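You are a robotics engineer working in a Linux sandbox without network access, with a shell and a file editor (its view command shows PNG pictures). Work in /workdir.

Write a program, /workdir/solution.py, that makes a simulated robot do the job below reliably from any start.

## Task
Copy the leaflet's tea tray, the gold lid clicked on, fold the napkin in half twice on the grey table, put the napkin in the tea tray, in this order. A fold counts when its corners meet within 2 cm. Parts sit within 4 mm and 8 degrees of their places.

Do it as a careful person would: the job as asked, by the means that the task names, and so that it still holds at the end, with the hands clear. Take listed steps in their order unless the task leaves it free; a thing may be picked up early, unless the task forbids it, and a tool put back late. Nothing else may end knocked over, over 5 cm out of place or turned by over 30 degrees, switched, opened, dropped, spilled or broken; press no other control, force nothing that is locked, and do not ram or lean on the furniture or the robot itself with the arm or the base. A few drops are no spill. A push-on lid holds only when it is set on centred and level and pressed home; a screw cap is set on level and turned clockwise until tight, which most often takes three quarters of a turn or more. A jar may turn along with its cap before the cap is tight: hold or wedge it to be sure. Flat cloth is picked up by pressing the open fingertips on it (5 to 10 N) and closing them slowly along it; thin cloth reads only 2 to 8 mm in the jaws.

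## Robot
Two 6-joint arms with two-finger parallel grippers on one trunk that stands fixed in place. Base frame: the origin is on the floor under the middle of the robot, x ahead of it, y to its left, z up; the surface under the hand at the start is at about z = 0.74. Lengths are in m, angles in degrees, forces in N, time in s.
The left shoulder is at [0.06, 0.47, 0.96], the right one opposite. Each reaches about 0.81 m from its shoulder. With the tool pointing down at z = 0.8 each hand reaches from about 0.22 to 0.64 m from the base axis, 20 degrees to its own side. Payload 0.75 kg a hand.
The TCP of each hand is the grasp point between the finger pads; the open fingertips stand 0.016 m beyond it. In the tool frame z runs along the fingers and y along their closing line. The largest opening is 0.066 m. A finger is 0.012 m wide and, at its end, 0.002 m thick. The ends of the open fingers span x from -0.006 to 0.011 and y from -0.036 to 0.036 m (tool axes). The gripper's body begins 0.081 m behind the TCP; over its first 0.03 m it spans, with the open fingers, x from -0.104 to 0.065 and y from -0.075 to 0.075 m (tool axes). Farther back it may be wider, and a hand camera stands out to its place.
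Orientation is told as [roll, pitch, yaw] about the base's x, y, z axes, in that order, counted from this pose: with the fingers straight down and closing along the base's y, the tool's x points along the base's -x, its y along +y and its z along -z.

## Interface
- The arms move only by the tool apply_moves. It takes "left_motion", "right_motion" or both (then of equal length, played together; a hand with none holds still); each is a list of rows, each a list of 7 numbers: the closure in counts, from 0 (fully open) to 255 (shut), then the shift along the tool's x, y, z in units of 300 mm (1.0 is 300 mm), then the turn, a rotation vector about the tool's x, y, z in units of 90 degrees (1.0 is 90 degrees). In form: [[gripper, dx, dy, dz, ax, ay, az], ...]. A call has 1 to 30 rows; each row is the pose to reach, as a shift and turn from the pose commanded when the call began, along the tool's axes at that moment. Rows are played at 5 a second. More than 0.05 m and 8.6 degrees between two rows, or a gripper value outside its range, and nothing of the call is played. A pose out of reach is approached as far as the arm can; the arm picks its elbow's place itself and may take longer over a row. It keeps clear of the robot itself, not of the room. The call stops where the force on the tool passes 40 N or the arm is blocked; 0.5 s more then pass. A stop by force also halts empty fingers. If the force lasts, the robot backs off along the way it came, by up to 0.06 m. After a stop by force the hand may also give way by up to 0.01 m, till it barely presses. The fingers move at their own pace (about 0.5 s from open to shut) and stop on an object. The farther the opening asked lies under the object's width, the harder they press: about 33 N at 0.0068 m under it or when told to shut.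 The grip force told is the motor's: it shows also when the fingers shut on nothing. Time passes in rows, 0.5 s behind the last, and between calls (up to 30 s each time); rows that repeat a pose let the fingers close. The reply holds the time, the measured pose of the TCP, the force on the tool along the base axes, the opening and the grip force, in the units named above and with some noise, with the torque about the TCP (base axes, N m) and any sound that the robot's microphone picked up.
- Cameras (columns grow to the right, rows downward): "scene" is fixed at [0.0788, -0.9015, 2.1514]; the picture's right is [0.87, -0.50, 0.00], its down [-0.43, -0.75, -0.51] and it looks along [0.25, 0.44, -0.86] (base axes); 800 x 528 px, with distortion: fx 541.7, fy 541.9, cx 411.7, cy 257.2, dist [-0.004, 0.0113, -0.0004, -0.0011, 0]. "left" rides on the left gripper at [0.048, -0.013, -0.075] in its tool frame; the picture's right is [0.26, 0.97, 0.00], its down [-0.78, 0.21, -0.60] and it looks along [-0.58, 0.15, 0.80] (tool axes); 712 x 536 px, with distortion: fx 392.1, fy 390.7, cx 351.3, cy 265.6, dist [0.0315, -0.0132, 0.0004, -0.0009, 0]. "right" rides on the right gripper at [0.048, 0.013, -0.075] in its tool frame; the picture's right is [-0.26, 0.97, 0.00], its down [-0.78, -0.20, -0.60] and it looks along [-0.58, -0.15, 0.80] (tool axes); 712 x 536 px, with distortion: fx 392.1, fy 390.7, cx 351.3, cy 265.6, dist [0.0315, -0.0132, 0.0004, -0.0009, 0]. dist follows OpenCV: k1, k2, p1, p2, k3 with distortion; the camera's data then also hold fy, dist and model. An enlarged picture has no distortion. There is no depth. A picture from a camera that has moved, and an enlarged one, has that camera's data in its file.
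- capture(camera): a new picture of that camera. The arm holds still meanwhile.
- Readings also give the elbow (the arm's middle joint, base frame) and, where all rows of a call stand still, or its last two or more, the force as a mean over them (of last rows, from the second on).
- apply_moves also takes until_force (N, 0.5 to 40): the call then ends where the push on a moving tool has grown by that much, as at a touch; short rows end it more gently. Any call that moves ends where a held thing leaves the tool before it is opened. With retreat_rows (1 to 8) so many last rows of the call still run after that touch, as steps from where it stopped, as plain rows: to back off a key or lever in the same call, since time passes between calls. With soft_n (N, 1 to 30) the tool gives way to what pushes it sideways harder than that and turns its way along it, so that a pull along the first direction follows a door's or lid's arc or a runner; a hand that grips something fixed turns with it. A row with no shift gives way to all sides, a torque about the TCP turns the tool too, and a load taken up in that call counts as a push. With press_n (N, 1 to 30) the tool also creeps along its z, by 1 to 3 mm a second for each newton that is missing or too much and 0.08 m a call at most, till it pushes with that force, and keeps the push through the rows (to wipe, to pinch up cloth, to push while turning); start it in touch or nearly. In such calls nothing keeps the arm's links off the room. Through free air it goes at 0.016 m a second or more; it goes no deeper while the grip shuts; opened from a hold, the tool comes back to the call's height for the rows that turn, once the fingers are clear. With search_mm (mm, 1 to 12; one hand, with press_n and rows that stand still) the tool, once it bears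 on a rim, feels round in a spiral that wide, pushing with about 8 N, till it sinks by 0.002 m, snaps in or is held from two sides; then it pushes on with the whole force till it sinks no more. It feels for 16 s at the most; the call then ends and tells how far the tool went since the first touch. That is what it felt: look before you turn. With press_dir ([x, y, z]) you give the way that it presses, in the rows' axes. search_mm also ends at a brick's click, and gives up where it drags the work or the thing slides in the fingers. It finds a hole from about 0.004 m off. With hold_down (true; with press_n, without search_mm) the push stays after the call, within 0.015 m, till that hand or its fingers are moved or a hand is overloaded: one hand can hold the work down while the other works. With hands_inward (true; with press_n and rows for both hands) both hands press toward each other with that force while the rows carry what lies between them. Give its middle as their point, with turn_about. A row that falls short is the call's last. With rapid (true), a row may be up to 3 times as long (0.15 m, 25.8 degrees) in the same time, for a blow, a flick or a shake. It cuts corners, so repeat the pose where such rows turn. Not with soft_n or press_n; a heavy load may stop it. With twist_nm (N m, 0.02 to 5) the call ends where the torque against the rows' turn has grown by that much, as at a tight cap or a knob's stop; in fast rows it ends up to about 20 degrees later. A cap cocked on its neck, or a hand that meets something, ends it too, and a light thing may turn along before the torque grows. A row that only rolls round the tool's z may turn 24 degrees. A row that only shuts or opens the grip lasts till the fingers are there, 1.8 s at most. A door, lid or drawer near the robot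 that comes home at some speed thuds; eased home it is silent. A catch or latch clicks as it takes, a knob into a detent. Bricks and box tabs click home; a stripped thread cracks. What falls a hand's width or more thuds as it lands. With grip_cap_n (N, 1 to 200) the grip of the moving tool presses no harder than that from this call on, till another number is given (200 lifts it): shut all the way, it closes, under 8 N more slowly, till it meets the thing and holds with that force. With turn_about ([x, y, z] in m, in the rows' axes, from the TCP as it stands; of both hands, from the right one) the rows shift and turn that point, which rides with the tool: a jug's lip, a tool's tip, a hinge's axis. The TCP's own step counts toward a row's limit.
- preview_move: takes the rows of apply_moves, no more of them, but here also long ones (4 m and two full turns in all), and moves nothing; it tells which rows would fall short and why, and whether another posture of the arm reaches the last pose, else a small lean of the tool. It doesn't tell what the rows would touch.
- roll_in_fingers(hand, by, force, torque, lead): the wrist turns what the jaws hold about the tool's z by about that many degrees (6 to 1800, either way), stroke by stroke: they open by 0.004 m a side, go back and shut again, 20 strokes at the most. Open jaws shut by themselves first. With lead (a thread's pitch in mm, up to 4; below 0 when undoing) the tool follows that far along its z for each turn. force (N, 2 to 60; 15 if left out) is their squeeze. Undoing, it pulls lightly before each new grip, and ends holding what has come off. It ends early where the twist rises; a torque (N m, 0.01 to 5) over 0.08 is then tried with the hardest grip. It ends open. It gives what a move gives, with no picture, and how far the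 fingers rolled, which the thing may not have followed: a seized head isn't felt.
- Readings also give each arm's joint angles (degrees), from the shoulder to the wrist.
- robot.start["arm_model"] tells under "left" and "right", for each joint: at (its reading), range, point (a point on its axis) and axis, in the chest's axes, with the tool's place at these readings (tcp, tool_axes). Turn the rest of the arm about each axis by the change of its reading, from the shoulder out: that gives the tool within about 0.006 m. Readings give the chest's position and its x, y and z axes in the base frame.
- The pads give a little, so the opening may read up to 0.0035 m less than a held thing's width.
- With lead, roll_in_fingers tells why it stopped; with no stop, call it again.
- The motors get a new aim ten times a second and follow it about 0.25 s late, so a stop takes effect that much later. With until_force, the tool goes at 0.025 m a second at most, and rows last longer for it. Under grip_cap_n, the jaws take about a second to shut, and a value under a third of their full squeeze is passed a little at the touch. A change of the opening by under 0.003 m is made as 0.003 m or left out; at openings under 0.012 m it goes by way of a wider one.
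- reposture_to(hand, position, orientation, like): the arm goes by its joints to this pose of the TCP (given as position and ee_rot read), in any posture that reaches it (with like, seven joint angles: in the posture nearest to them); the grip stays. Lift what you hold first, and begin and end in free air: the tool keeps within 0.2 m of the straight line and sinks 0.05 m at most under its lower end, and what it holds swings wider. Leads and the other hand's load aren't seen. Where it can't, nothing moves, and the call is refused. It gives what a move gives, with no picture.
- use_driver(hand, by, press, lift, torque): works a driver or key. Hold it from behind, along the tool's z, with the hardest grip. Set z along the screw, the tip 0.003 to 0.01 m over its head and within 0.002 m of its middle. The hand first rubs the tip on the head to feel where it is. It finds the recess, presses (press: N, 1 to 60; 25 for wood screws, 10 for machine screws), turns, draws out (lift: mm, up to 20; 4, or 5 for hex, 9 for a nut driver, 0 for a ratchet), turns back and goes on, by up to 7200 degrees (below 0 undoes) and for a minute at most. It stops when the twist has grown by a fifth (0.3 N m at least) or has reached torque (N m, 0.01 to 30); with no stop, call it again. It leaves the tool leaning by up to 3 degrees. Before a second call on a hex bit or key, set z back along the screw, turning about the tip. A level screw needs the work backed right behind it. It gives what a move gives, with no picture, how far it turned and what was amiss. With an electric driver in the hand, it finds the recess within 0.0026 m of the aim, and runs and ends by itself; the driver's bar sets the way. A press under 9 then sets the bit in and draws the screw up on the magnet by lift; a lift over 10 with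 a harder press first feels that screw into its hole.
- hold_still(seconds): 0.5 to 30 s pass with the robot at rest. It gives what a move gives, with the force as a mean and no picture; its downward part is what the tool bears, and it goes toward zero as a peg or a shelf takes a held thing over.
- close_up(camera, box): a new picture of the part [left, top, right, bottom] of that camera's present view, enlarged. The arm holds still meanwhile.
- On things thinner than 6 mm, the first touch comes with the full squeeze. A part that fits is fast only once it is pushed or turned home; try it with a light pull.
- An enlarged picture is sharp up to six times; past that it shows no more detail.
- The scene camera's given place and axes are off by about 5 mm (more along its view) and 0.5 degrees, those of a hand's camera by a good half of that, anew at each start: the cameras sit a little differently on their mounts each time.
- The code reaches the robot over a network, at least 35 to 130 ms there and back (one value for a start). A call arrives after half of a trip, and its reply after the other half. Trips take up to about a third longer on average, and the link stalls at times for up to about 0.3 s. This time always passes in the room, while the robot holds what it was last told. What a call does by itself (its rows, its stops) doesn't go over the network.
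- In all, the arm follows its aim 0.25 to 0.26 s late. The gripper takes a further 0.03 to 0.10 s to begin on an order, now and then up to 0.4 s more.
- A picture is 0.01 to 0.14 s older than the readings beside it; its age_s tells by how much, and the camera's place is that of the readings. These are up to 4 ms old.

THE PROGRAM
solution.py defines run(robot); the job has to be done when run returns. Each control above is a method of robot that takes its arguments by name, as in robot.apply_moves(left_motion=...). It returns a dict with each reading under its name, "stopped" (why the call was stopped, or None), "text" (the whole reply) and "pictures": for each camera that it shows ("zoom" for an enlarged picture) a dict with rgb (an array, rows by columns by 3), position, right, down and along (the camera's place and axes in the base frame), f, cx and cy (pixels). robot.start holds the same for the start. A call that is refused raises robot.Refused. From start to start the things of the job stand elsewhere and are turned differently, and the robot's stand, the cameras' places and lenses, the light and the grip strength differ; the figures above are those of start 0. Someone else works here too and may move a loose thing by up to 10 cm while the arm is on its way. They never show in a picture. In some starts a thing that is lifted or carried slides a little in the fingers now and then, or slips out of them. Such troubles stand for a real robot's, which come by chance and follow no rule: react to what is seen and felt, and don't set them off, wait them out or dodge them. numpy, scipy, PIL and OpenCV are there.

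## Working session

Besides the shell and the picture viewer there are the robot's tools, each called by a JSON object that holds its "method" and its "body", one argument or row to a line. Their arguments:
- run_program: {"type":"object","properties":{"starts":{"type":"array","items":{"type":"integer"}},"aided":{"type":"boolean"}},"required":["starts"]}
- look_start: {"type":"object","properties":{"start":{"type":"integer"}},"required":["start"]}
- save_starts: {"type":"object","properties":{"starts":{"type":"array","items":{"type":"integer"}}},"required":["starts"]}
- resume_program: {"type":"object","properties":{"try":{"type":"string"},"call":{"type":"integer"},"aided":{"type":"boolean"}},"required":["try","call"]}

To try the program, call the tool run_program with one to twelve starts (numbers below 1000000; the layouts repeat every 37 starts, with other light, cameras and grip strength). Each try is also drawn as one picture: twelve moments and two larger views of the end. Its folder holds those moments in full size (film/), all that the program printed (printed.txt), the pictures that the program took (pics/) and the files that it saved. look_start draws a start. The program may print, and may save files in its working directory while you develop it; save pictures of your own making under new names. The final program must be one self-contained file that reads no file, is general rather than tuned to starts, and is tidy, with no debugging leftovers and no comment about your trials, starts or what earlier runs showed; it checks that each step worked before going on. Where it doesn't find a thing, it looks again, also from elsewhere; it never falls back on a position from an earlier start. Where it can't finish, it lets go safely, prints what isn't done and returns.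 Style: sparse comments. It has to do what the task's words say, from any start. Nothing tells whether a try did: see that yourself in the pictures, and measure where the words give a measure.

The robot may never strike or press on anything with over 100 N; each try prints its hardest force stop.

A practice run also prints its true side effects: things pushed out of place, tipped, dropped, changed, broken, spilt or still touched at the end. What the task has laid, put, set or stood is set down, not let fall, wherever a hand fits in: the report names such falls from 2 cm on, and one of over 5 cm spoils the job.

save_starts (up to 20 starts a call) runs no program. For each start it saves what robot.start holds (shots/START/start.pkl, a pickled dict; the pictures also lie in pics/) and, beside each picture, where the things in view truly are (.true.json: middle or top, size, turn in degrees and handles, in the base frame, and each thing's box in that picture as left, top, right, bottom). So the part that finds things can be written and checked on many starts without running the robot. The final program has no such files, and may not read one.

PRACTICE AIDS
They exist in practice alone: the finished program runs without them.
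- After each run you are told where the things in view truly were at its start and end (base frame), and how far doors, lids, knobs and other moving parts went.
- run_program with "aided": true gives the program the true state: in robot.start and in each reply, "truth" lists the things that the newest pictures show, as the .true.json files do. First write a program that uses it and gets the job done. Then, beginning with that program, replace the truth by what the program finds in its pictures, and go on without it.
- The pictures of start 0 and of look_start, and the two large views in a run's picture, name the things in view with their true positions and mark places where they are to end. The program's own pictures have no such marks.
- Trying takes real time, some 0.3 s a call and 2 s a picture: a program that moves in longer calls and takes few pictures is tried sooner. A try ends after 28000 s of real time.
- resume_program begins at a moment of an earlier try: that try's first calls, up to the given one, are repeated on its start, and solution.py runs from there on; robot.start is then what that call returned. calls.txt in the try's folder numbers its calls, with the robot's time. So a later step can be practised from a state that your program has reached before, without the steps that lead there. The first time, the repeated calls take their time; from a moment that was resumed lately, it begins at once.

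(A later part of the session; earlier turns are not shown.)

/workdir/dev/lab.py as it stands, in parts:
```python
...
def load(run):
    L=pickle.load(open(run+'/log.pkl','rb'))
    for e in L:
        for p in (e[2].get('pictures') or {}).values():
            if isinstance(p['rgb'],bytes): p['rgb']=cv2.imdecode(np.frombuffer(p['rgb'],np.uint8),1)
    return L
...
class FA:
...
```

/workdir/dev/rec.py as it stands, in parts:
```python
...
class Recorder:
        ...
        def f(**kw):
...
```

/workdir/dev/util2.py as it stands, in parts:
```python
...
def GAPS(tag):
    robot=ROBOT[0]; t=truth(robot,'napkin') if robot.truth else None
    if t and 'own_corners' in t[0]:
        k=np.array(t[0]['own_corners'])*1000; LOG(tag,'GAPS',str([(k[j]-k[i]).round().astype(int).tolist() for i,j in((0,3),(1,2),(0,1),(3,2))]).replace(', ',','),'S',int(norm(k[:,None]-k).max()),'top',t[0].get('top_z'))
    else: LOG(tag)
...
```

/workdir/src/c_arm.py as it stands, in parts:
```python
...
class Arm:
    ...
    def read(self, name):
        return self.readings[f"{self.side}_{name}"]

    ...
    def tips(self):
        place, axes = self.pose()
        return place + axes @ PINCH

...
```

```bash
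cd /workdir; for r in 042 046 047; do echo "=== $r"; d=$(ls -d runs/${r}_start* | head -1); sed -n '/^def main/,$p' $d/solution.py | tail -12 | cut -c1-330; done; sed -n '/def pinch_square/,/def see_in_tray/p' runs/046_start12/solution.py | cut -c1-200 | head -90
```

```text
=== 042
    row=[('A',11,0,0),('A',15,0,0),('A',20,0,0),('B',12,0,15),('B',16,0,30),('B',22,0,30),('C',4,12,0),('C',4,16,0),('C',4,22,0),('D',4,9,0),('D',4,13,0),('D',4,18,0)][k]
    V.update(mode=row[0],more=row[2]/1000,lift=row[3]/1000,dl=.003,dr=.001,F=9,H=.03,rolls=(0,10),tilt1=0,ll=18,end=.01,ext=0,h=.016,t2=.0015,depth=.03,extra=.003,off=0); V['in']=row[1]/1000; LOG('VARIANT',row)
    b=prepare(robot); N=N5(b); R,L=b.right,b.left
    c=N.survey([(.45,.1),(.45,-.1)]).corners() if own(robot) is None else own(robot)[[1,2,3,0],:2]
    N.fold_once(N.pinch_midline(c),.445,.05); N.withdraw(); mid=np.array([.385,.05])
    if hasattr(robot,'nap') and isinstance(robot.nap,np.ndarray): rect(mid,.086,.1715)
    st=N.strip(mid); GAPS('FOLD 1')
    mid=N.fold_again(*st)
    if hasattr(robot,'nap') and isinstance(robot.nap,np.ndarray): rect(mid,.086,.086)
    o=N.look_at(R,mid+box_corners((-.1,-.1),(.1,.1)),60,Outline(b.tray)); GAPS('FOLD 2'); LOG('SPREAD',spread(robot))
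    ZOOM(at(mid,.75),.12)
    N.put_in_tray(o)
=== 046
        kk=own(robot)
        if kk is None: kk=np.c_[[[.3,.22],[.3,-.12],[.3,-.12],[.3,.22]],[0]*4]
        elif (kk[0]+kk[1]-kk[2]-kk[3])[1]/2<.0025: break
        N.inch(r[0],r[1]/1000,r[2]/1000,r[3]/1000,r[4],kk[:,:2])
    R.open_to(FULL_OPENING)
    if hasattr(robot,'nap') and isinstance(robot.nap,np.ndarray): rect(mid,.086,.1715)
    st=N.strip(mid); GAPS('FOLD 1')
    mid=N.fold_again(*st)
    if hasattr(robot,'nap') and isinstance(robot.nap,np.ndarray): rect(mid,.086,.086)
    o=N.look_at(R,mid+box_corners((-.1,-.1),(.1,.1)),60,Outline(b.tray)); GAPS('FOLD 2'); LOG('SPREAD',spread(robot))
    ZOOM(at(mid,.75),.12)
    N.put_in_tray(o)
=== 047
    R.open_to(FULL_OPENING)
    if hasattr(robot,'nap') and isinstance(robot.nap,np.ndarray): rect(mid,.086,.1715)
    st=N.strip(mid); GAPS('FOLD 1')
    mid=N.fold_again(*st)
    if hasattr(robot,'nap') and isinstance(robot.nap,np.ndarray): rect(mid,.086,.086)
    o=N.look_at(L,mid+box_corners((-.1,-.1),(.1,.1)),-50,Outline(b.tray)); GAPS('FOLD 2'); LOG('  spread',spread(robot))
    N.square(L,row[0],row[1]/1000,mid+[-.085,.085]); L.open_to(FULL_OPENING); b.park(L)
    ZOOM(at(mid,.75),.12)
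    guess=N.put_in_tray(o.corners()[:2,0].mean())
    if row[3]=='w': N.to_wall(row[4]/1000,guess)
    else: N.square(R,row[3],row[4]/1000,guess)
    R.open_to(FULL_OPENING); b.travel(R,b.view_pose(R,at(guess+[.04,-.04],.75),.22,-20)); R.look(); GAPS('END')
```

```bash
cd /workdir; cat > dev/e54.py <<'EOF'
exec(open('/workdir/dev/lab.py').read())
import re
rows=[]
for run in sys.argv[1:]:
  for d in sorted(glob.glob(f'/workdir/runs/{run}_start*')):
    T=open(d+'/log.txt').read()
    m=re.findall(r'\[(\d+) \d+\] 3 pinched GAPS (\S+)',T); b=re.findall(r'\[(\d+) \d+\] 3 laid GAPS (\S+)',T); f=re.findall(r'FOLD 2 GAPS (\S+) S \d+ top (\S+)',T)
    if not m or not b or "'X'" in T or len(m)>1: continue
    n=int(m[-1][0]); L=pickle.load(open(d+'/log.pkl','rb'))
    e=[e for e in L if e[0]=='apply_moves' and e[2]['n']<n and e[2]['right_opening']>.02][-1]
    a=FA('right',(0,0,e[2],e[2])); tip=a.tips(); w=e[2]['right_opening']
    tr=[t for x in L if x[2].get('n',1e9)<e[2]['n'] for t in (x[2].get('truth') or []) if t['name']=='napkin' and 'own_corners' in t]
    if not tr: continue
    k=np.array(tr[-1]['own_corners'])
    e2=[e for e in L if e[0]=='apply_moves' and e[2]['n']<n][-1]; t2=FA('right',(0,0,e2[2],e2[2])).tips()
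    dm=np.array(eval(b[-1][1]))-np.array(eval(f[-1][0]))
    pin=tip[1]+w/2
    rows.append((round((k[1,1]-pin)*1000),round((k[0,1]-pin)*1000),d[14:],'w',round(w*1000),'x-k1',round((tip[0]-k[1,0])*1000),'loop',round(float(f[-1][1])*1000-740),'endshift',round((t2[1]-pin)*1000),'z',round((tip[2]-.74)*1000,1),round((t2[2]-.74)*1000,1),'op',e2[2]['right_opening'],'dmg',dm[0,:2].tolist(),'dk2k1',dm[1,1],'dk1k0',dm[2,1]))
for r in sorted(rows): print(*r)
EOF
python dev/e54.py 054 053 052 050; python - <<'EOF'
import pickle
L=pickle.load(open('/workdir/runs/054_start6/log.pkl','rb')); last=None
for e in L:
    for t in e[2].get('truth') or []:
        if t['name']=='tea tray' and 'centre' in t and t['centre']!=last: last=t['centre']; print(e[2]['n'],last)
print([(e[2]['n'],e[2]['right_wrist_force'],e[2]['right_position']) for e in L if e[0]=='apply_moves' and 408<e[2]['n']<418])
EOF
```

```text
97 116 054_start2 w 66 x-k1 85 loop 24 endshift -3 z 2.9 3.3 op 0.0059 dmg [12, 9] dk2k1 -4 dk1k0 13
99 113 053_start123 w 66 x-k1 82 loop 26 endshift -3 z 3.8 4.2 op 0.0078 dmg [-1, 7] dk2k1 -4 dk1k0 20
100 129 050_start160 w 50 x-k1 65 loop 26 endshift -3 z 3.9 4.6 op 0.0104 dmg [-6, 1] dk2k1 -4 dk1k0 14
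101 117 053_start345 w 66 x-k1 84 loop 31 endshift -2 z 3.8 4.2 op 0.0072 dmg [-1, 4] dk2k1 -4 dk1k0 14
104 118 054_start1 w 66 x-k1 97 loop 30 endshift -3 z 2.8 3.3 op 0.006 dmg [4, 40] dk2k1 -5 dk1k0 45
104 120 054_start33 w 66 x-k1 93 loop 30 endshift -4 z 2.5 3.0 op 0.0048 dmg [4, 8] dk2k1 -11 dk1k0 22
106 128 050_start12 w 54 x-k1 88 loop 19 endshift -1 z 3.5 4.2 op 0.0052 dmg [-2, 4] dk2k1 -9 dk1k0 15
107 125 054_start32 w 66 x-k1 67 loop 37 endshift -3 z 2.8 2.9 op 0.0082 dmg [0, 2] dk2k1 1 dk1k0 -2
108 125 050_start49 w 54 x-k1 84 loop 25 endshift -2 z 3.6 4.5 op 0.0088 dmg [6, 14] dk2k1 -5 dk1k0 22
108 133 050_start86 w 54 x-k1 83 loop 27 endshift -3 z 3.7 4.1 op 0.0105 dmg [3, 12] dk2k1 -1 dk1k0 27
109 122 054_start16 w 66 x-k1 85 loop 32 endshift -4 z 3.3 4.4 op 0.0088 dmg [6, 40] dk2k1 2 dk1k0 45
110 120 054_start22 w 60 x-k1 83 loop 30 endshift -6 z 3.4 3.8 op 0.0075 dmg [1, 21] dk2k1 0 dk1k0 29
110 127 050_start382 w 54 x-k1 100 loop 35 endshift -2 z 3.3 4.1 op 0.0118 dmg [5, 6] dk2k1 0 dk1k0 15
112 127 054_start3 w 66 x-k1 64 loop 30 endshift -4 z 2.9 3.6 op 0.0099 dmg [9, 17] dk2k1 -15 dk1k0 35
112 144 050_start234 w 50 x-k1 60 loop 30 endshift -3 z 3.6 3.9 op 0.011 dmg [8, 21] dk2k1 -1 dk1k0 25
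113 132 050_start197 w 50 x-k1 77 loop 36 endshift -2 z 3.4 4.2 op 0.0077 dmg [1, 7] dk2k1 -3 dk1k0 16
116 128 050_start308 w 54 x-k1 81 loop 25 endshift -3 z 3.9 4.5 op 0.0058 dmg [5, 13] dk2k1 -7 dk1k0 21
116 132 054_start6 w 60 x-k1 83 loop 32 endshift -3 z 3.0 3.6 op 0.0065 dmg [-1, 2] dk2k1 -10 dk1k0 14
116 150 052_start123 w 38 x-k1 99 loop 33 endshift -4 z 3.6 3.8 op 0.002 dmg [7, 18] dk2k1 0 dk1k0 19
119 132 050_start345 w 50 x-k1 77 loop 29 endshift -2 z 3.5 4.3 op 0.006 dmg [14, 21] dk2k1 0 dk1k0 25
119 133 053_start197 w 52 x-k1 85 loop 28 endshift -2 z 3.1 3.8 op 0.0047 dmg [1, 4] dk2k1 2 dk1k0 2
119 136 053_start419 w 55 x-k1 76 loop 36 endshift -2 z 3.9 4.4 op 0.0024 dmg [3, 4] dk2k1 -9 dk1k0 19
119 141 052_start160 w 44 x-k1 77 loop 33 endshift -4 z 3.8 4.3 op 0.0061 dmg [12, 25] dk2k1 -1 dk1k0 27
120 129 050_start271 w 54 x-k1 75 loop 34 endshift -4 z 3.5 3.9 op 0.0081 dmg [3, 6] dk2k1 1 dk1k0 10
120 138 054_start15 w 60 x-k1 60 loop 27 endshift -1 z 1.7 2.3 op 0.0023 dmg [4, 30] dk2k1 -4 dk1k0 37
123 136 050_start419 w 50 x-k1 80 loop 28 endshift -2 z 4.1 4.6 op 0.0027 dmg [-1, 3] dk2k1 -13 dk1k0 20
125 130 054_start7 w 60 x-k1 72 loop 24 endshift -4 z 3.4 3.7 op 0.0055 dmg [2, 20] dk2k1 -3 dk1k0 26
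125 134 054_start4 w 60 x-k1 71 loop 29 endshift -4 z 3.0 3.8 op 0.0095 dmg [5, 17] dk2k1 -4 dk1k0 24
126 138 050_start123 w 50 x-k1 80 loop 32 endshift -3 z 3.7 4.4 op 0.0022 dmg [1, 16] dk2k1 -9 dk1k0 24
126 142 052_start419 w 44 x-k1 54 loop 40 endshift -3 z 4.1 4.7 op 0.0077 dmg [4, 17] dk2k1 -5 dk1k0 28
129 135 052_start86 w 44 x-k1 85 loop 30 endshift -2 z 3.9 4.2 op 0.0082 dmg [-2, 5] dk2k1 0 dk1k0 6
130 142 052_start308 w 37 x-k1 89 loop 27 endshift -2 z 3.4 3.8 op 0.0018 dmg [2, 11] dk2k1 -1 dk1k0 11
131 141 052_start382 w 43 x-k1 77 loop 24 endshift -3 z 3.5 3.9 op 0.002 dmg [9, 34] dk2k1 -1 dk1k0 34
131 143 052_start271 w 38 x-k1 89 loop 27 endshift -1 z 2.8 3.7 op 0.0045 dmg [0, 3] dk2k1 0 dk1k0 4
133 153 052_start197 w 32 x-k1 77 loop 30 endshift -3 z 3.1 4.0 op 0.0065 dmg [9, 21] dk2k1 -2 dk1k0 21
137 149 052_start234 w 32 x-k1 79 loop 26 endshift -2 z 3.4 3.8 op 0.0017 dmg [6, 18] dk2k1 -1 dk1k0 21
138 147 052_start49 w 37 x-k1 80 loop 30 endshift 0 z 3.5 4.0 op 0.0037 dmg [9, 12] dk2k1 1 dk1k0 11
138 155 052_start12 w 32 x-k1 65 loop 25 endshift -2 z 3.5 3.7 op 0.0014 dmg [10, 25] dk2k1 -3 dk1k0 25
0 [0.44, -0.385, 0.749]
413 [0.449, -0.43, 0.749]
424 [0.447, -0.419, 0.749]
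425 [0.445, -0.412, 0.749]
[(409, [3.5, 6.0, -3.0], [0.3867, -0.0172, 0.7736]), (410, [2.4, 6.3, -2.4], [0.3857, -0.0262, 0.7848]), (411, [2.6, 1.6, -1.9], [0.401, -0.2175, 0.7851]), (413, [-2.0, 1.0, 3.5], [0.4035, -0.4527, 0.7793]), (415, [-2.6, 1.2, 1.6], [0.4036, -0.454, 0.7781]), (416, [-0.4, 0.5, -2.2], [0.4031, -0.4688, 0.8379]), (417, [-4.8, -2.2, -1.6], [0.4, -0.332, 1.0793])]
```

```bash
cd /workdir; wc -l src/*.py; cat src/e_cloth.py
```

```text
  119 src/a_kin.py
  384 src/b_see.py
  249 src/c_arm.py
  555 src/d_job.py
  483 src/e_cloth.py
   29 src/f_run.py
 1819 total


CLOTH_Z, CELL, SIDE = TABLE_Z + 0.002, 0.002, 0.343
CLOTH_AREA = (0.12, -0.72), (0.82, 0.42)
RIDGE_OPENING = 0.053
X, Y = np.eye(2)


def turned(vector, degrees):
    return about_z(np.radians(degrees))[:2, :2] @ vector


def heading_of(vector):
    return np.degrees(np.arctan2(vector[1], vector[0]))


def rolled(axes, degrees):
    return turn(np.radians([degrees, 0, 0])) @ axes


def orange(view, colours, redder=0.1):
    tones = np.log((colours + 5) / (view.arm.grey + 5))
    return (tones[..., 0] - tones[..., 2] > 0.5) & (tones[..., 0] - tones[..., 1] > redder) & (colours[..., 0] > 30)


def edge_beyond(view, point, out, z, span=0.008):
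    """How far beyond the point the cloth ends, or None if that does not show."""
    steps = np.arange(-0.02, 0.02, 0.0004)
    points = point + np.linspace(-span, span, 9)[:, None, None] * turned(out, 90) + steps[:, None] * out
    pixels = view.project(np.dstack([points, np.full(points.shape[:2], z)]))
    cloth, shown = orange(view, view.sample(pixels)), view.shows(pixels)
    ends = cloth[:, :-1] & ~cloth[:, 1:] & shown[:, :-1] & shown[:, 1:]
    found = [steps[np.flatnonzero(line)[-1]] + 0.0002 for line in ends if line.any()]
    return np.median(found) if len(found) > 2 else None


def cloth_before_fingers(view, offsets):
    """How far the cloth reaches out from the fingertips toward the camera, at offsets along their closing line."""
    place, axes = view.tool
    steps, tip = np.arange(-0.006, 0.025, 0.0004), place + axes @ [0.0086, 0, 0.015]
    points = tip + np.multiply.outer(offsets, at(unit(axes[:2, 1]), 0))[:, None] + steps[:, None] * at(unit(axes[:2, 0]), 0)
    colours = view.sample(view.project(points))
    return np.where(orange(view, colours) & (colours[..., 0] > 45), steps, steps[0]).max(1)


def attempt(step, tries=4):
    for _ in range(tries - 1):
        try:
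            return step()
        except Trouble as trouble:
            print(trouble)
    return step()


class Outline:
    """The napkin's outline on the table or in the tray, gathered from pictures."""

    def __init__(self, bench, in_tray=False):
        self.bench, self.in_tray, self.votes = bench, in_tray, 0
        self.rim, self.unseen = np.zeros((0, 2)), np.zeros((0, 2))

    def add(self, view):
        z = CLOTH_Z + 0.008 * self.in_tray
        points, colours, shown = view.from_above(z, *CLOTH_AREA, CELL)
        rays = unit(view.eye - points)
        slopes = rays / rays[..., 2:]
        wood = self.bench.over_tray(points, 0.008) | self.bench.over_tray(points + TRAY_HEIGHT * slopes, 0.004)
        cloth = np.where(wood, orange(view, colours, 0.33) & self.in_tray, orange(view, colours))
        for thing in self.bench.obstacles():
            offsets, flat = (thing.place - points)[..., :2], slopes[..., :2]
            heights = np.clip((offsets * flat).sum(2) / (norm(flat) ** 2 + 1e-9), 0, thing.place[2] + thing.kind.height - z)
            shown &= norm(offsets - flat * heights[..., None]) > thing.kind.radius + 0.004
        shown &= rays[..., 2] > 0.5
        self.votes = self.votes + np.where(cloth, 1, -1) * shown * (rays[..., 2] / norm(view.eye - points)) ** 3
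        blobs = cv2.morphologyEx((self.votes > 0).astype(np.uint8), cv2.MORPH_OPEN, np.ones((3, 3)))
        contours = cv2.findContours(blobs, cv2.RETR_EXTERNAL, cv2.CHAIN_APPROX_NONE)[0]
        contours = [c for c in contours if points[c[:, 0, 1], c[:, 0, 0], 0].min() < 0.62 and len(c) > 30]
        if contours:
            columns, rows = max(contours, key=cv2.contourArea)[:, 0].T
            self.rim = points[rows, columns, :2]
            self.unseen = self.rim[cv2.dilate((self.votes == 0).astype(np.uint8), np.ones((5, 5)))[rows, columns] > 0]

    def box(self):
        """The axes of the smallest rectangle around it, the first one roughly ahead, and its size along them."""
        axes = about_z(np.radians((cv2.minAreaRect(self.rim.astype(np.float32))[2] + 45) % 90 - 45))[:2, :2]
        return axes, np.ptp(self.rim @ axes, axis=0)

    def corners(self):
        """Near right, far right, far left and near left."""
        return self.rim[np.argmax(self.rim @ self.box()[0] @ box_corners((-1, -1), (1, 1)).T, 0)]

    def corner_near(self, corner, middle):
        near = self.rim[norm(self.rim - corner) < 0.04]
        found = near[np.argmax(near @ (corner - middle))] if len(near) else None
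        return None if found is None or np.any(norm(self.unseen - found) < 0.008) else found


class Napkin:
    """Folds the napkin and lays it in the tray. Each fold is made by lifting the cloth at its midline till both halves
    hang, and laying them down together."""

    def __init__(self, bench):
        self.bench, self.arms, self.left, self.right = bench, bench.arms, bench.left, bench.right
        self.floor = {arm: CLOTH_Z for arm in self.arms}
        self.middle = self.crease = self.outline = None

    def look_at(self, arm, points, heading, outline):
        """Adds a picture that shows the points, from as near and as steep as can be."""
        points, best = np.c_[points, [CLOTH_Z] * len(points)], None
        middle = points.mean(0)
        for distance in (0.16, 0.2, 0.25, 0.3, 0.36, 0.42):
            for swivel in range(-120, 121, 15):
                pose = self.bench.view_pose(arm, middle, distance, swivel)
                if pose and self.bench.free(pose):
                    rays = compose(pose, arm.camera)[0] - points
                    cost = 200 * max(0.025 - arm.margins(pose, points).min(), 0) + 5 * (norm(rays) ** 2 / rays[:, 2]).max()
                    cost += abs(arm.bearing(middle) + swivel - heading) / 150
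                    if best is None or cost < best[0]:
                        best = cost, pose
        if best:
            arm.open_to(FULL_OPENING)
            self.bench.travel(arm, best[1])
            arm.resync()
            outline.add(arm.look())
        return outline

    def complete(self, outline, looks=8):
        """Looks wherever the outline is still unseen."""
        guesses = [(0.4, 0.1), (0.4, -0.1), (0.55, 0.0), (0.3, 0.0), (0.45, 0.25), (0.5, -0.2), (0.3, 0.2), (0.6, 0.15)]
        for swivel, guess in zip([0, 0, 30, -30, 50, -50, 15, -15][:looks], guesses):
            if len(outline.rim) and len(outline.unseen) < 6:
                break
            near = (norm(outline.unseen[:, None] - outline.unseen) < 0.08).sum(1)
            point = at(outline.unseen[np.argmax(near)] if len(near) else guess, CLOTH_Z)
            arm = self.left if point[1] > 0.03 else self.right
            self.bench.park(self.bench.other(arm))
            arm.open_to(FULL_OPENING)
            poses = (self.bench.view_pose(arm, point, distance, angle) for distance in (0.36, 0.25) for angle in (swivel, 0))
            self.bench.travel(arm, next((pose for pose in poses if pose and self.bench.free(pose)), self.bench.rest_pose(arm)))
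            outline.add(arm.look())
        if not len(outline.rim):
            raise GiveUp("the napkin was not found")
        return outline

    def find(self):
        self.bench.napkin = self.complete(Outline(self.bench), 5).corners()
        self.middle = self.bench.napkin.mean(0)
        LOG('napkin', (self.bench.napkin * 1000).round().tolist())

    def above(self, poses, height):
        return {arm: (at(point, self.floor[arm] + height), axes) for arm, (point, axes) in poses.items()}

    def approach(self, poses, opening, height):
        for arm, (tips, axes) in self.above(poses, height).items():
            arm.open_to(opening)
            self.bench.travel(arm, (tips - axes @ PINCH, axes))
            arm.resync()

    def edge_shift(self, arm, point, out, within):
        """How far outward of the expected point the hovering hand sees the cloth's edge."""
        shift = edge_beyond(arm.look(), point, out, self.floor[arm], 0.016)
        LOG('  edge', arm.side, shift and round(shift * 1000, 1))
        if shift is None or abs(shift) > within:
            raise Trouble("the napkin is not where it was")
        return shift

    def touch_down(self, poses, forces):
        glide([self.above(poses, 0.009)], 0.01)
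        for arm, (tips, axes) in self.above(poses, 0.006).items():
            arm.settle(tips - axes @ PINCH, axes, 0.001, 2)
        glide([self.above(poses, 0.001)], 0.003)
        press({arm: forces[arm] for arm in poses})

    def lift(self, arms, height, shift=(0, 0)):
        glide([self.above({arm: (arm.tips()[:2] + shift, arm.pose()[1]) for arm in arms}, height)], 0.007)
        for arm in arms:
            arm.resync()

    def withdraw(self):
        for arm in self.arms:
            arm.open_to(FULL_OPENING)
            arm.resync()
        glide([{arm: (arm.tips() + [0.02, 0.05 * arm.outward, 0.05], arm.pose()[1]) for arm in self.arms}], 0.025)

    @staticmethod
    def work_jaws(forces, opening, still=(0, 0)):
        """Slowly moves the pressed fingertips to an opening. The finger that lies toward `still` stays where it is."""
        for _ in range(5):
            start, end = max(arm.read("opening") for arm in forces), max(opening, 0.014)
            widths = np.r_[np.linspace(start, end, 2 + int(abs(start - end) / 0.0052)) if abs(start - end) > 0.004 else [], opening]
            shifts = (start - np.r_[widths[1:], opening]) / 2 + 0.003 * np.sign(start - opening)
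            poses = {arm: forward(arm.side, arm.aim) for arm in forces}
            plans = {arm: [inverse(arm.side, place + shift * at(still, 0), axes) for shift in shifts] for arm, (place, axes) in poses.items()}
            stopped = send(plans, widths)["stopped"]
            if not stopped or "reach" in stopped:
                break
            for arm in forces:
                arm.open_to(min(other.read("opening") for other in forces))
            press(forces)
        for arm in forces:
            arm.open_to(opening)

    @staticmethod
    def slide(shifts, force):
        """Presses the fingertips on the cloth and slides them along the table."""
        goals = {arm: arm.tips()[:2] + shift for arm, shift in shifts.items()}
        press(dict.fromkeys(goals, force))
        for _ in range(3):
            shifts = {arm: at(goal - arm.tips()[:2], 0) for arm, goal in goals.items()}
            LOG('  slide', [(shift[:2] * 1000).round(1).tolist() for shift in shifts.values()])
            longest, poses = max(map(norm, shifts.values())), {arm: forward(arm.side, arm.aim) for arm in goals}
            if longest < 0.0015:
                break
            shares = np.linspace(0, 1, 3 + int(longest / 0.008))[1:]
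            play({arm: [inverse(arm.side, place + share * shifts[arm], axes) for share in shares] for arm, (place, axes) in poses.items()})

    def undo_pinch(self, forces, why, opening=RIDGE_OPENING, still=(0, 0)):
        press(forces)
        self.work_jaws(forces, opening, still)
        self.lift(forces, 0.05)
        raise Trouble(why)

    @staticmethod
    def holds(arms):
        return min(arm.read("opening") for arm in arms) > 0.0006

    def pick_up(self, forces, *undoing):
        """Lifts the pinched cloth a little, and lets it go again if a hand is empty."""
        if self.holds(forces):
            self.lift(forces, 0.02)
            if self.holds(forces):
                return
            self.lift(forces, 0.001)
        self.undo_pinch(forces, "the napkin was not caught", *undoing)

    def lay(self, pose, way, pace):
        """Runs the hands briskly along a way of (ahead, height), so that the hanging cloth trails out flat behind them."""
        for arm in self.arms:
            arm.resync()
        run = np.r_[0, np.cumsum(norm(np.diff(way, axis=0)))]
        marks = np.r_[np.linspace(0, run[-1] - 0.012, 1 + int(np.ceil((run[-1] - 0.012) / pace)))[1:], run[-1] - 0.003, run[-1]]
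        stops = [pose(np.interp(mark, run, way[:, 0]), np.interp(mark, run, way[:, 1]), mark / run[-1]) for mark in marks]
        plans = {arm: arm.aims_for([arm.drawn_in(tips - axes @ PINCH, axes) for tips, axes in (stop[arm] for stop in stops)]) for arm in self.arms}
        if send(plans, rapid=True)["stopped"]:
            glide(stops[-1:], 0.02)

    def side_axes(self, arm, point, heading, lean):
        """Axes leaning toward a heading, by as much more as the reach needs."""
        for more in range(0, 26, 2):
            axes = hand_axes(heading, lean + more)
            if arm.reaches(at(point, CLOTH_Z) - axes @ PINCH, axes, 0.007):
                break
        return axes

    def side_middle(self, arm, corners, heading):
        """The middle of the edge on the hand's side, as that hand sees it from close by."""
        expected = corners[2:] if arm is self.left else corners[:2]
        outline, found = self.look_at(arm, expected, heading, Outline(self.bench)), []
        for corner in expected:
            seen = outline.corner_near(corner, corners.mean(0))
            if seen is None:
                seen = self.look_at(arm, [corner], heading, Outline(self.bench)).corner_near(corner, corners.mean(0))
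            if seen is None or norm(seen - corner) > 0.025:
                raise Trouble("the napkin is not where it was")
            found.append(seen)
        LOG('  corners', arm.side, ((found - expected) * 1000).round().tolist(), round(norm(found[0] - found[1]) * 1000))
        return np.mean(found, 0)

    def pinch_flat(self):
        """Pinches up the flat napkin's midline at its left and right edges."""
        corners = self.complete(Outline(self.bench)).corners()
        along, poses = unit(corners[1] + corners[2] - corners[0] - corners[3]), {}
        outs = {arm: arm.outward * turned(along, 90) for arm in self.arms}
        for arm, out in outs.items():
            self.bench.park(self.bench.other(arm))
            point = self.side_middle(arm, corners, heading_of(-out)) - 0.015 * out
            poses[arm] = point, self.side_axes(arm, point, heading_of(-out), 14)
        self.approach(poses, RIDGE_OPENING, 0.03)
        for arm, out in outs.items():
            shift = self.edge_shift(arm, poses[arm][0] + 0.015 * out, out, 0.019)
            poses[arm] = poses[arm][0] + (shift - np.clip(shift, -0.004, 0.009)) * out, poses[arm][1]
        forces = dict.fromkeys(self.arms, 7)
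        self.touch_down(poses, forces)
        self.work_jaws(forces, 0)
        LOG('PINCH 1', [arm.read('opening') for arm in self.arms], [np.round(arm.tips() * 1000).tolist() for arm in self.arms])
        for arm, (_, axes) in poses.items():
            self.floor[arm] = arm.tips()[2] - 0.001 - 0.005 * abs(axes[2, 0])
        span = norm(self.left.tips() - self.right.tips())
        self.pick_up(forces)
        return min(corners[:, 0].min(), self.bench.tray.place[0] - TRAY_HALF[0]), span

    def fold_once(self):
        near, span = attempt(self.pinch_flat)
        half, self.middle = span / 2 + 0.0015, np.array([max(0.275, near - 0.008) + SIDE / 4, 0.05])

        def pose(ahead, height, share=0.0):
            tilt = about_y(np.radians(8 * max(2 * share - 1, 0)))
            return {arm: arm.tilted(at(self.middle + [ahead - 0.131, arm.outward * half], self.floor[arm] + height),
                                    tilt @ hand_axes(-90 * arm.outward, 14), -X) for arm in self.arms}

        glide([{arm: arm.tilted(at(arm.tips(), TABLE_Z + 0.187), arm.pose()[1], X) for arm in self.arms}], 0.012)
        glide([pose(0, 0.185), pose(0, 0.165)], 0.012)
        self.lay(pose, np.array([(0, 0.165), (0.085, 0.151), (0.125, 0.122), (0.17, 0.072), (0.215, 0.014)]), 0.04)
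        glide([pose(0.227, 0.005)], 0.005)
        send({arm: [arm.aim] for arm in self.arms}, [0.018])
        glide([pose(0.251, 0.009, 1), pose(0.255, 0.04)], 0.008)
        self.withdraw()
        self.bench.park(self.left)

    def see_strip(self):
        """The middles of the once folded napkin's open edge and crease, and the direction of its length."""
        outline = Outline(self.bench)
        self.bench.park(self.left)
        self.look_at(self.right, self.middle + box_corners((-0.086, -0.172), (0.086, -0.02)), 30, outline)
        self.bench.park(self.right)
        self.look_at(self.left, self.middle + box_corners((-0.086, -0.02), (0.086, 0.172)), 0, outline)
        corners = self.complete(outline).corners()
        self.middle, along = corners.mean(0), unit(corners[2] + corners[3] - corners[0] - corners[1])
        depths, lengths = (outline.rim - self.middle) @ turned(along, -90), (outline.rim - self.middle) @ along
        size = outline.box()[1]
        LOG('  strip', (size * 1000).round(), round(heading_of(along)), (self.middle * 1000).round()); GAPS('FOLD 1')
        if size[0] > SIDE / 2 + 0.06 or abs(size[1] - SIDE) > 0.06:
            raise GiveUp("the first fold went wrong")
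        middles = []
        for side in (-1, 1):
            edge = np.median(depths[(abs(lengths) < 0.03) & (depths * side > 0)])
            ends = lengths[abs(depths - edge + side * 0.028) < 0.008]
            middles.append(self.middle + edge * turned(along, -90) + (ends.max() + ends.min()) / 2 * along)
        LOG('  skew', round((middles[1] - middles[0]) @ along * 1000, 1))
        return *middles, along

    def pinch_strip(self):
        """Pinches up the strip's midline at the crease, and so near the open edge that the fingers drag both layers."""
        left, right = self.arms
        near, far, along = self.see_strip()
        across, forces = turned(along, -90), {left: 9, right: 7}
        poses = {left: (far - V['li'] * across + V['dl'] * along, hand_axes(heading_of(across), 6)),
                 right: (near + (V['in'] + 0.0022) * across + V['dr'] * along, hand_axes(heading_of(across) + 2, 40))}
        self.approach(poses, RIDGE_OPENING, 0.025)
        shift, touching = self.edge_shift(right, near, -across, 0.012), self.arms
        for again in (True, True, False):
            poses[right] = poses[right][0] - shift * across, poses[right][1]
            self.touch_down({arm: poses[arm] for arm in touching}, forces)
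            insets = cloth_before_fingers(right.look(), np.array([-1, 1]) * (right.read("opening") / 2 - 0.003))
            LOG('  inset', (insets * 1000).round(1))
            shift, touching = np.clip(insets.mean() - V['in'] - 0.0005, -0.004, 0.004), [right]
            if not again or abs(shift) < 0.0016:
                break
            self.lift(touching, 0.012)
        LOG('  pressed', [((a.tips()[:2] - poses[a][0]) * 1000).round(1).tolist() for a in self.arms])
        self.work_jaws(forces, 0)
        reaches = cloth_before_fingers(right.look(), np.array([-12, 12, -3, -1.5, 0, 1.5, 3]) / 1000)
        GAPS('2 pinched'); LOG('  notch', (reaches * 1000).round(), [arm.read('opening') for arm in self.arms], [((a.tips()[:2] - poses[a][0]) * 1000).round(1).tolist() for a in self.arms])
        if reaches[:2].min() - reaches[2:].min() < 0.004:
            self.undo_pinch(forces, "the fingers did not catch both layers")
        tips = left.tips(), right.tips()
        self.pick_up(forces)
        return tips

    def fold_again(self):
        (left, right), (far, near) = self.arms, attempt(self.pinch_strip, 5)
        half = norm(far - near) / 2 - 0.001
        x, start, end = near[0] + half, (far + near)[1] / 2, 0.02

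        def pose(ahead, height, share=0.0):
            y = end + 0.215 - ahead
            roll = 10 * share + V['pre'] * np.clip(height / 0.15, 0, 1)
            axes = {left: rolled(hand_axes(0, np.interp(y, (0.02, 0.12), (16, 6))), roll), right: rolled(hand_axes(0, 40), roll)}
            return {arm: arm.tilted(np.array([x + arm.outward * half, y, self.floor[arm] + height]), axes[arm], Y) for arm in self.arms}

        ahead = end + 0.215 - start
        glide([pose(ahead, 0.05), pose(ahead - 0.01, 0.12), pose(ahead - 0.02, 0.19)], 0.012)
        right.look(); GAPS('2 hang0')  #D
        glide([pose(0, 0.186), pose(0, 0.168)], 0.012)
        self.lay(pose, np.array([(0, 0.168), (0.095, 0.144), (0.132, 0.119), (0.17, 0.072), (0.215, 0.016 + 0.3 * V['drag'])]), 0.045)
        right.look(); GAPS('2 laid')  #D
        stop = 0.211 + V['drag']
        glide([pose(stop - 0.015, V['h2'] + 0.002, 1), pose(stop, V['h2'], 1)], 0.008)
        right.look(); GAPS('2 down')  #D
        self.middle = np.array([x, end - V['drag'] + 0.07])
        self.crease = (left.tips() + right.tips())[1] / 2  #D
        send({arm: [arm.aim] for arm in self.arms}, [0.024])
        glide([pose(stop, 0.05)], 0.008)
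        self.withdraw()
        self.see_square()

    def see_square(self):
        self.bench.park(self.right)
        self.outline = self.complete(self.look_at(self.left, self.middle + box_corners((-0.1, -0.1), (0.1, 0.1)), -50, Outline(self.bench)))
        self.middle = self.outline.corners().mean(0)
        self.bench.park(self.left)
        LOG('  square', (self.outline.box()[1] * 1000).round(), ((self.outline.corners() - [0, self.crease]) * 1000).round().tolist()); GAPS('FOLD 2')
        if self.outline.box()[1].max() > SIDE / 2 + 0.045:
            raise GiveUp("the second fold went wrong")

    def pinch_square(self):
        """Pinches the last crease: the inner finger holds all layers down while the outer one sweeps the crease up to it."""
        arm, rim, opening = self.right, self.outline.rim, V['stand'] + V['gap']
        x = self.outline.corners()[:2, 0].mean()
        edge = np.array([x, rim[abs(rim[:, 0] - x) < 0.02, 1].min()])
        point, forces = edge + (V['stand'] - opening / 2) * Y, {arm: 9}
        axes = rolled(self.side_axes(arm, point, 0, 20), 2)
        self.approach({arm: (point, axes)}, opening, 0.05)
        LOG('  crease edge', round((self.crease - edge[1]) * 1000))
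        try:
            point = point - self.edge_shift(arm, edge, -Y, 0.018) * Y
            poses, behind = {arm: (point, axes)}, {arm: (point - V['back'] * Y, axes)}
            glide([self.above(behind, 0.04), self.above(behind, 0.016), self.above(poses, 0.009)], 0.006)
            self.touch_down(poses, forces)
            self.work_jaws(forces, 0, Y)
            LOG('PINCH 3', arm.read('opening')); arm.look(); GAPS('3 pinched')
            self.pick_up(forces, opening, Y)
        except Trouble:
            self.see_square()
            raise

    def carry_over(self):
        """Draws the folded napkin by its last crease over the rim into the basin."""
        attempt(self.pinch_square)
        arm, tray, xs = self.right, self.bench.tray, self.outline.rim[:, 0]
        x = BASIN[:, 0].mean() + 0.004 + np.clip(arm.tips()[0] - (xs.min() + xs.max()) / 2, -0.005, 0.015)

        def pose(y, height, roll):
            return {arm: arm.tilted(self.bench.on_tray([x, y, height]), tray.axes @ rolled(hand_axes(0, 8), roll), Y)}

        self.lift([arm], 0.031, -0.01 * Y)
        glide([pose(min(TRAY_HALF[1] + 0.03, arm.tips()[1] - tray.place[1] - 0.05), 0.033, 5)], 0.01)
        arm.look(); GAPS('3 before')  #D
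        if self.holds([arm]):
            glide([pose(0.09, 0.036, 5), pose(-0.03, 0.031, 5), pose(-0.07, 0.02, 15)], 0.01)
            arm.look(); GAPS('3 laid')  #D
        arm.set_opening(0.018)
        arm.resync()
        glide([{arm: (arm.tips() + [0, -0.005, 0.03], arm.pose()[1])}, {arm: (arm.tips() + [0, -0.015, 0.06], arm.pose()[1])}], 0.008)

    def see_in_tray(self):
        """The napkin's least and greatest x and y in the tray's frame."""
        tray, outline = self.bench.tray, Outline(self.bench, True)
        points = tray.place[:2] + box_corners(BASIN[0] + [0, 0.07], BASIN[1]) @ tray.axes[:2, :2].T
        for heading in (20, 70, -30):
            self.look_at(self.right, points, heading, outline)
            if len(outline.rim) and len(outline.unseen) < 6:
                break
            points = outline.unseen[::5] if len(outline.unseen) else points
        if not len(outline.rim) or outline.box()[1].min() < SIDE / 4:
            self.complete(self.look_at(self.right, self.middle + box_corners((-0.1, -0.1), (0.1, 0.1)), 20, outline))
        rim, self.middle = (outline.rim - tray.place[:2]) @ tray.axes[:2, :2], outline.rim.mean(0)
        LOG('  in tray', ((rim.min(0) - BASIN[0]) * 1000).round(), ((rim.max(0) - BASIN[1]) * 1000).round(), (outline.box()[1] * 1000).round(), len(outline.unseen)); GAPS('IN TRAY')
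        return rim.min(0), rim.max(0)

    def shove(self, spot, shift):
        """Slides the napkin by a spot that lies in the basin; both are given in the tray's frame."""
        arm = self.right
        self.floor[arm], floor = self.floor[arm] + TRAY_HEIGHT - SOCKET_DEPTH, self.floor[arm]
        poses = {arm: (self.bench.on_tray(at(spot, 0))[:2], hand_axes(20, 6))}
        self.approach(poses, 0.012, 0.04)
        glide([self.above(poses, 0.012), self.above(poses, 0.003)], 0.008)
        goal = np.clip(spot + shift, BASIN[0] + 0.025, BASIN[1] - 0.025)
        self.slide({arm: (self.bench.on_tray(at(goal, 0)) - arm.tips())[:2]}, 4)
        self.lift([arm], 0.06)
        self.floor[arm] = floor

    def put_in_tray(self):
        """Brings the napkin into the basin, and slides its loose edges against the wall, which evens out the layers."""
        self.bench.look_for_tray()
        self.carry_over()
        evened = False
        for _ in range(5):
            low, high = self.see_in_tray()
            x, sideways = low[0] + SIDE / 4, BASIN[:, 0].mean() - (low[0] + high[0]) / 2
            inside = np.all(low > BASIN[0] - 0.012) and np.all(high < BASIN[1] + 0.012)
            if low[1] > BASIN[1, 1] - 0.04:
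                print("the napkin slipped out")
                self.see_square()
                self.carry_over()
            elif inside and evened:
                return
            elif high[1] < BASIN[1, 1] + 0.012:
                self.shove(np.array([x, high[1] - 0.055]), [sideways, BASIN[1, 1] - high[1] + V['push']])
                evened = True
            else:
                self.shove(np.array([x, low[1] + 0.025]), [sideways, BASIN[1, 1] - high[1] - 0.005])
        raise GiveUp("the napkin does not lie within the basin")
```

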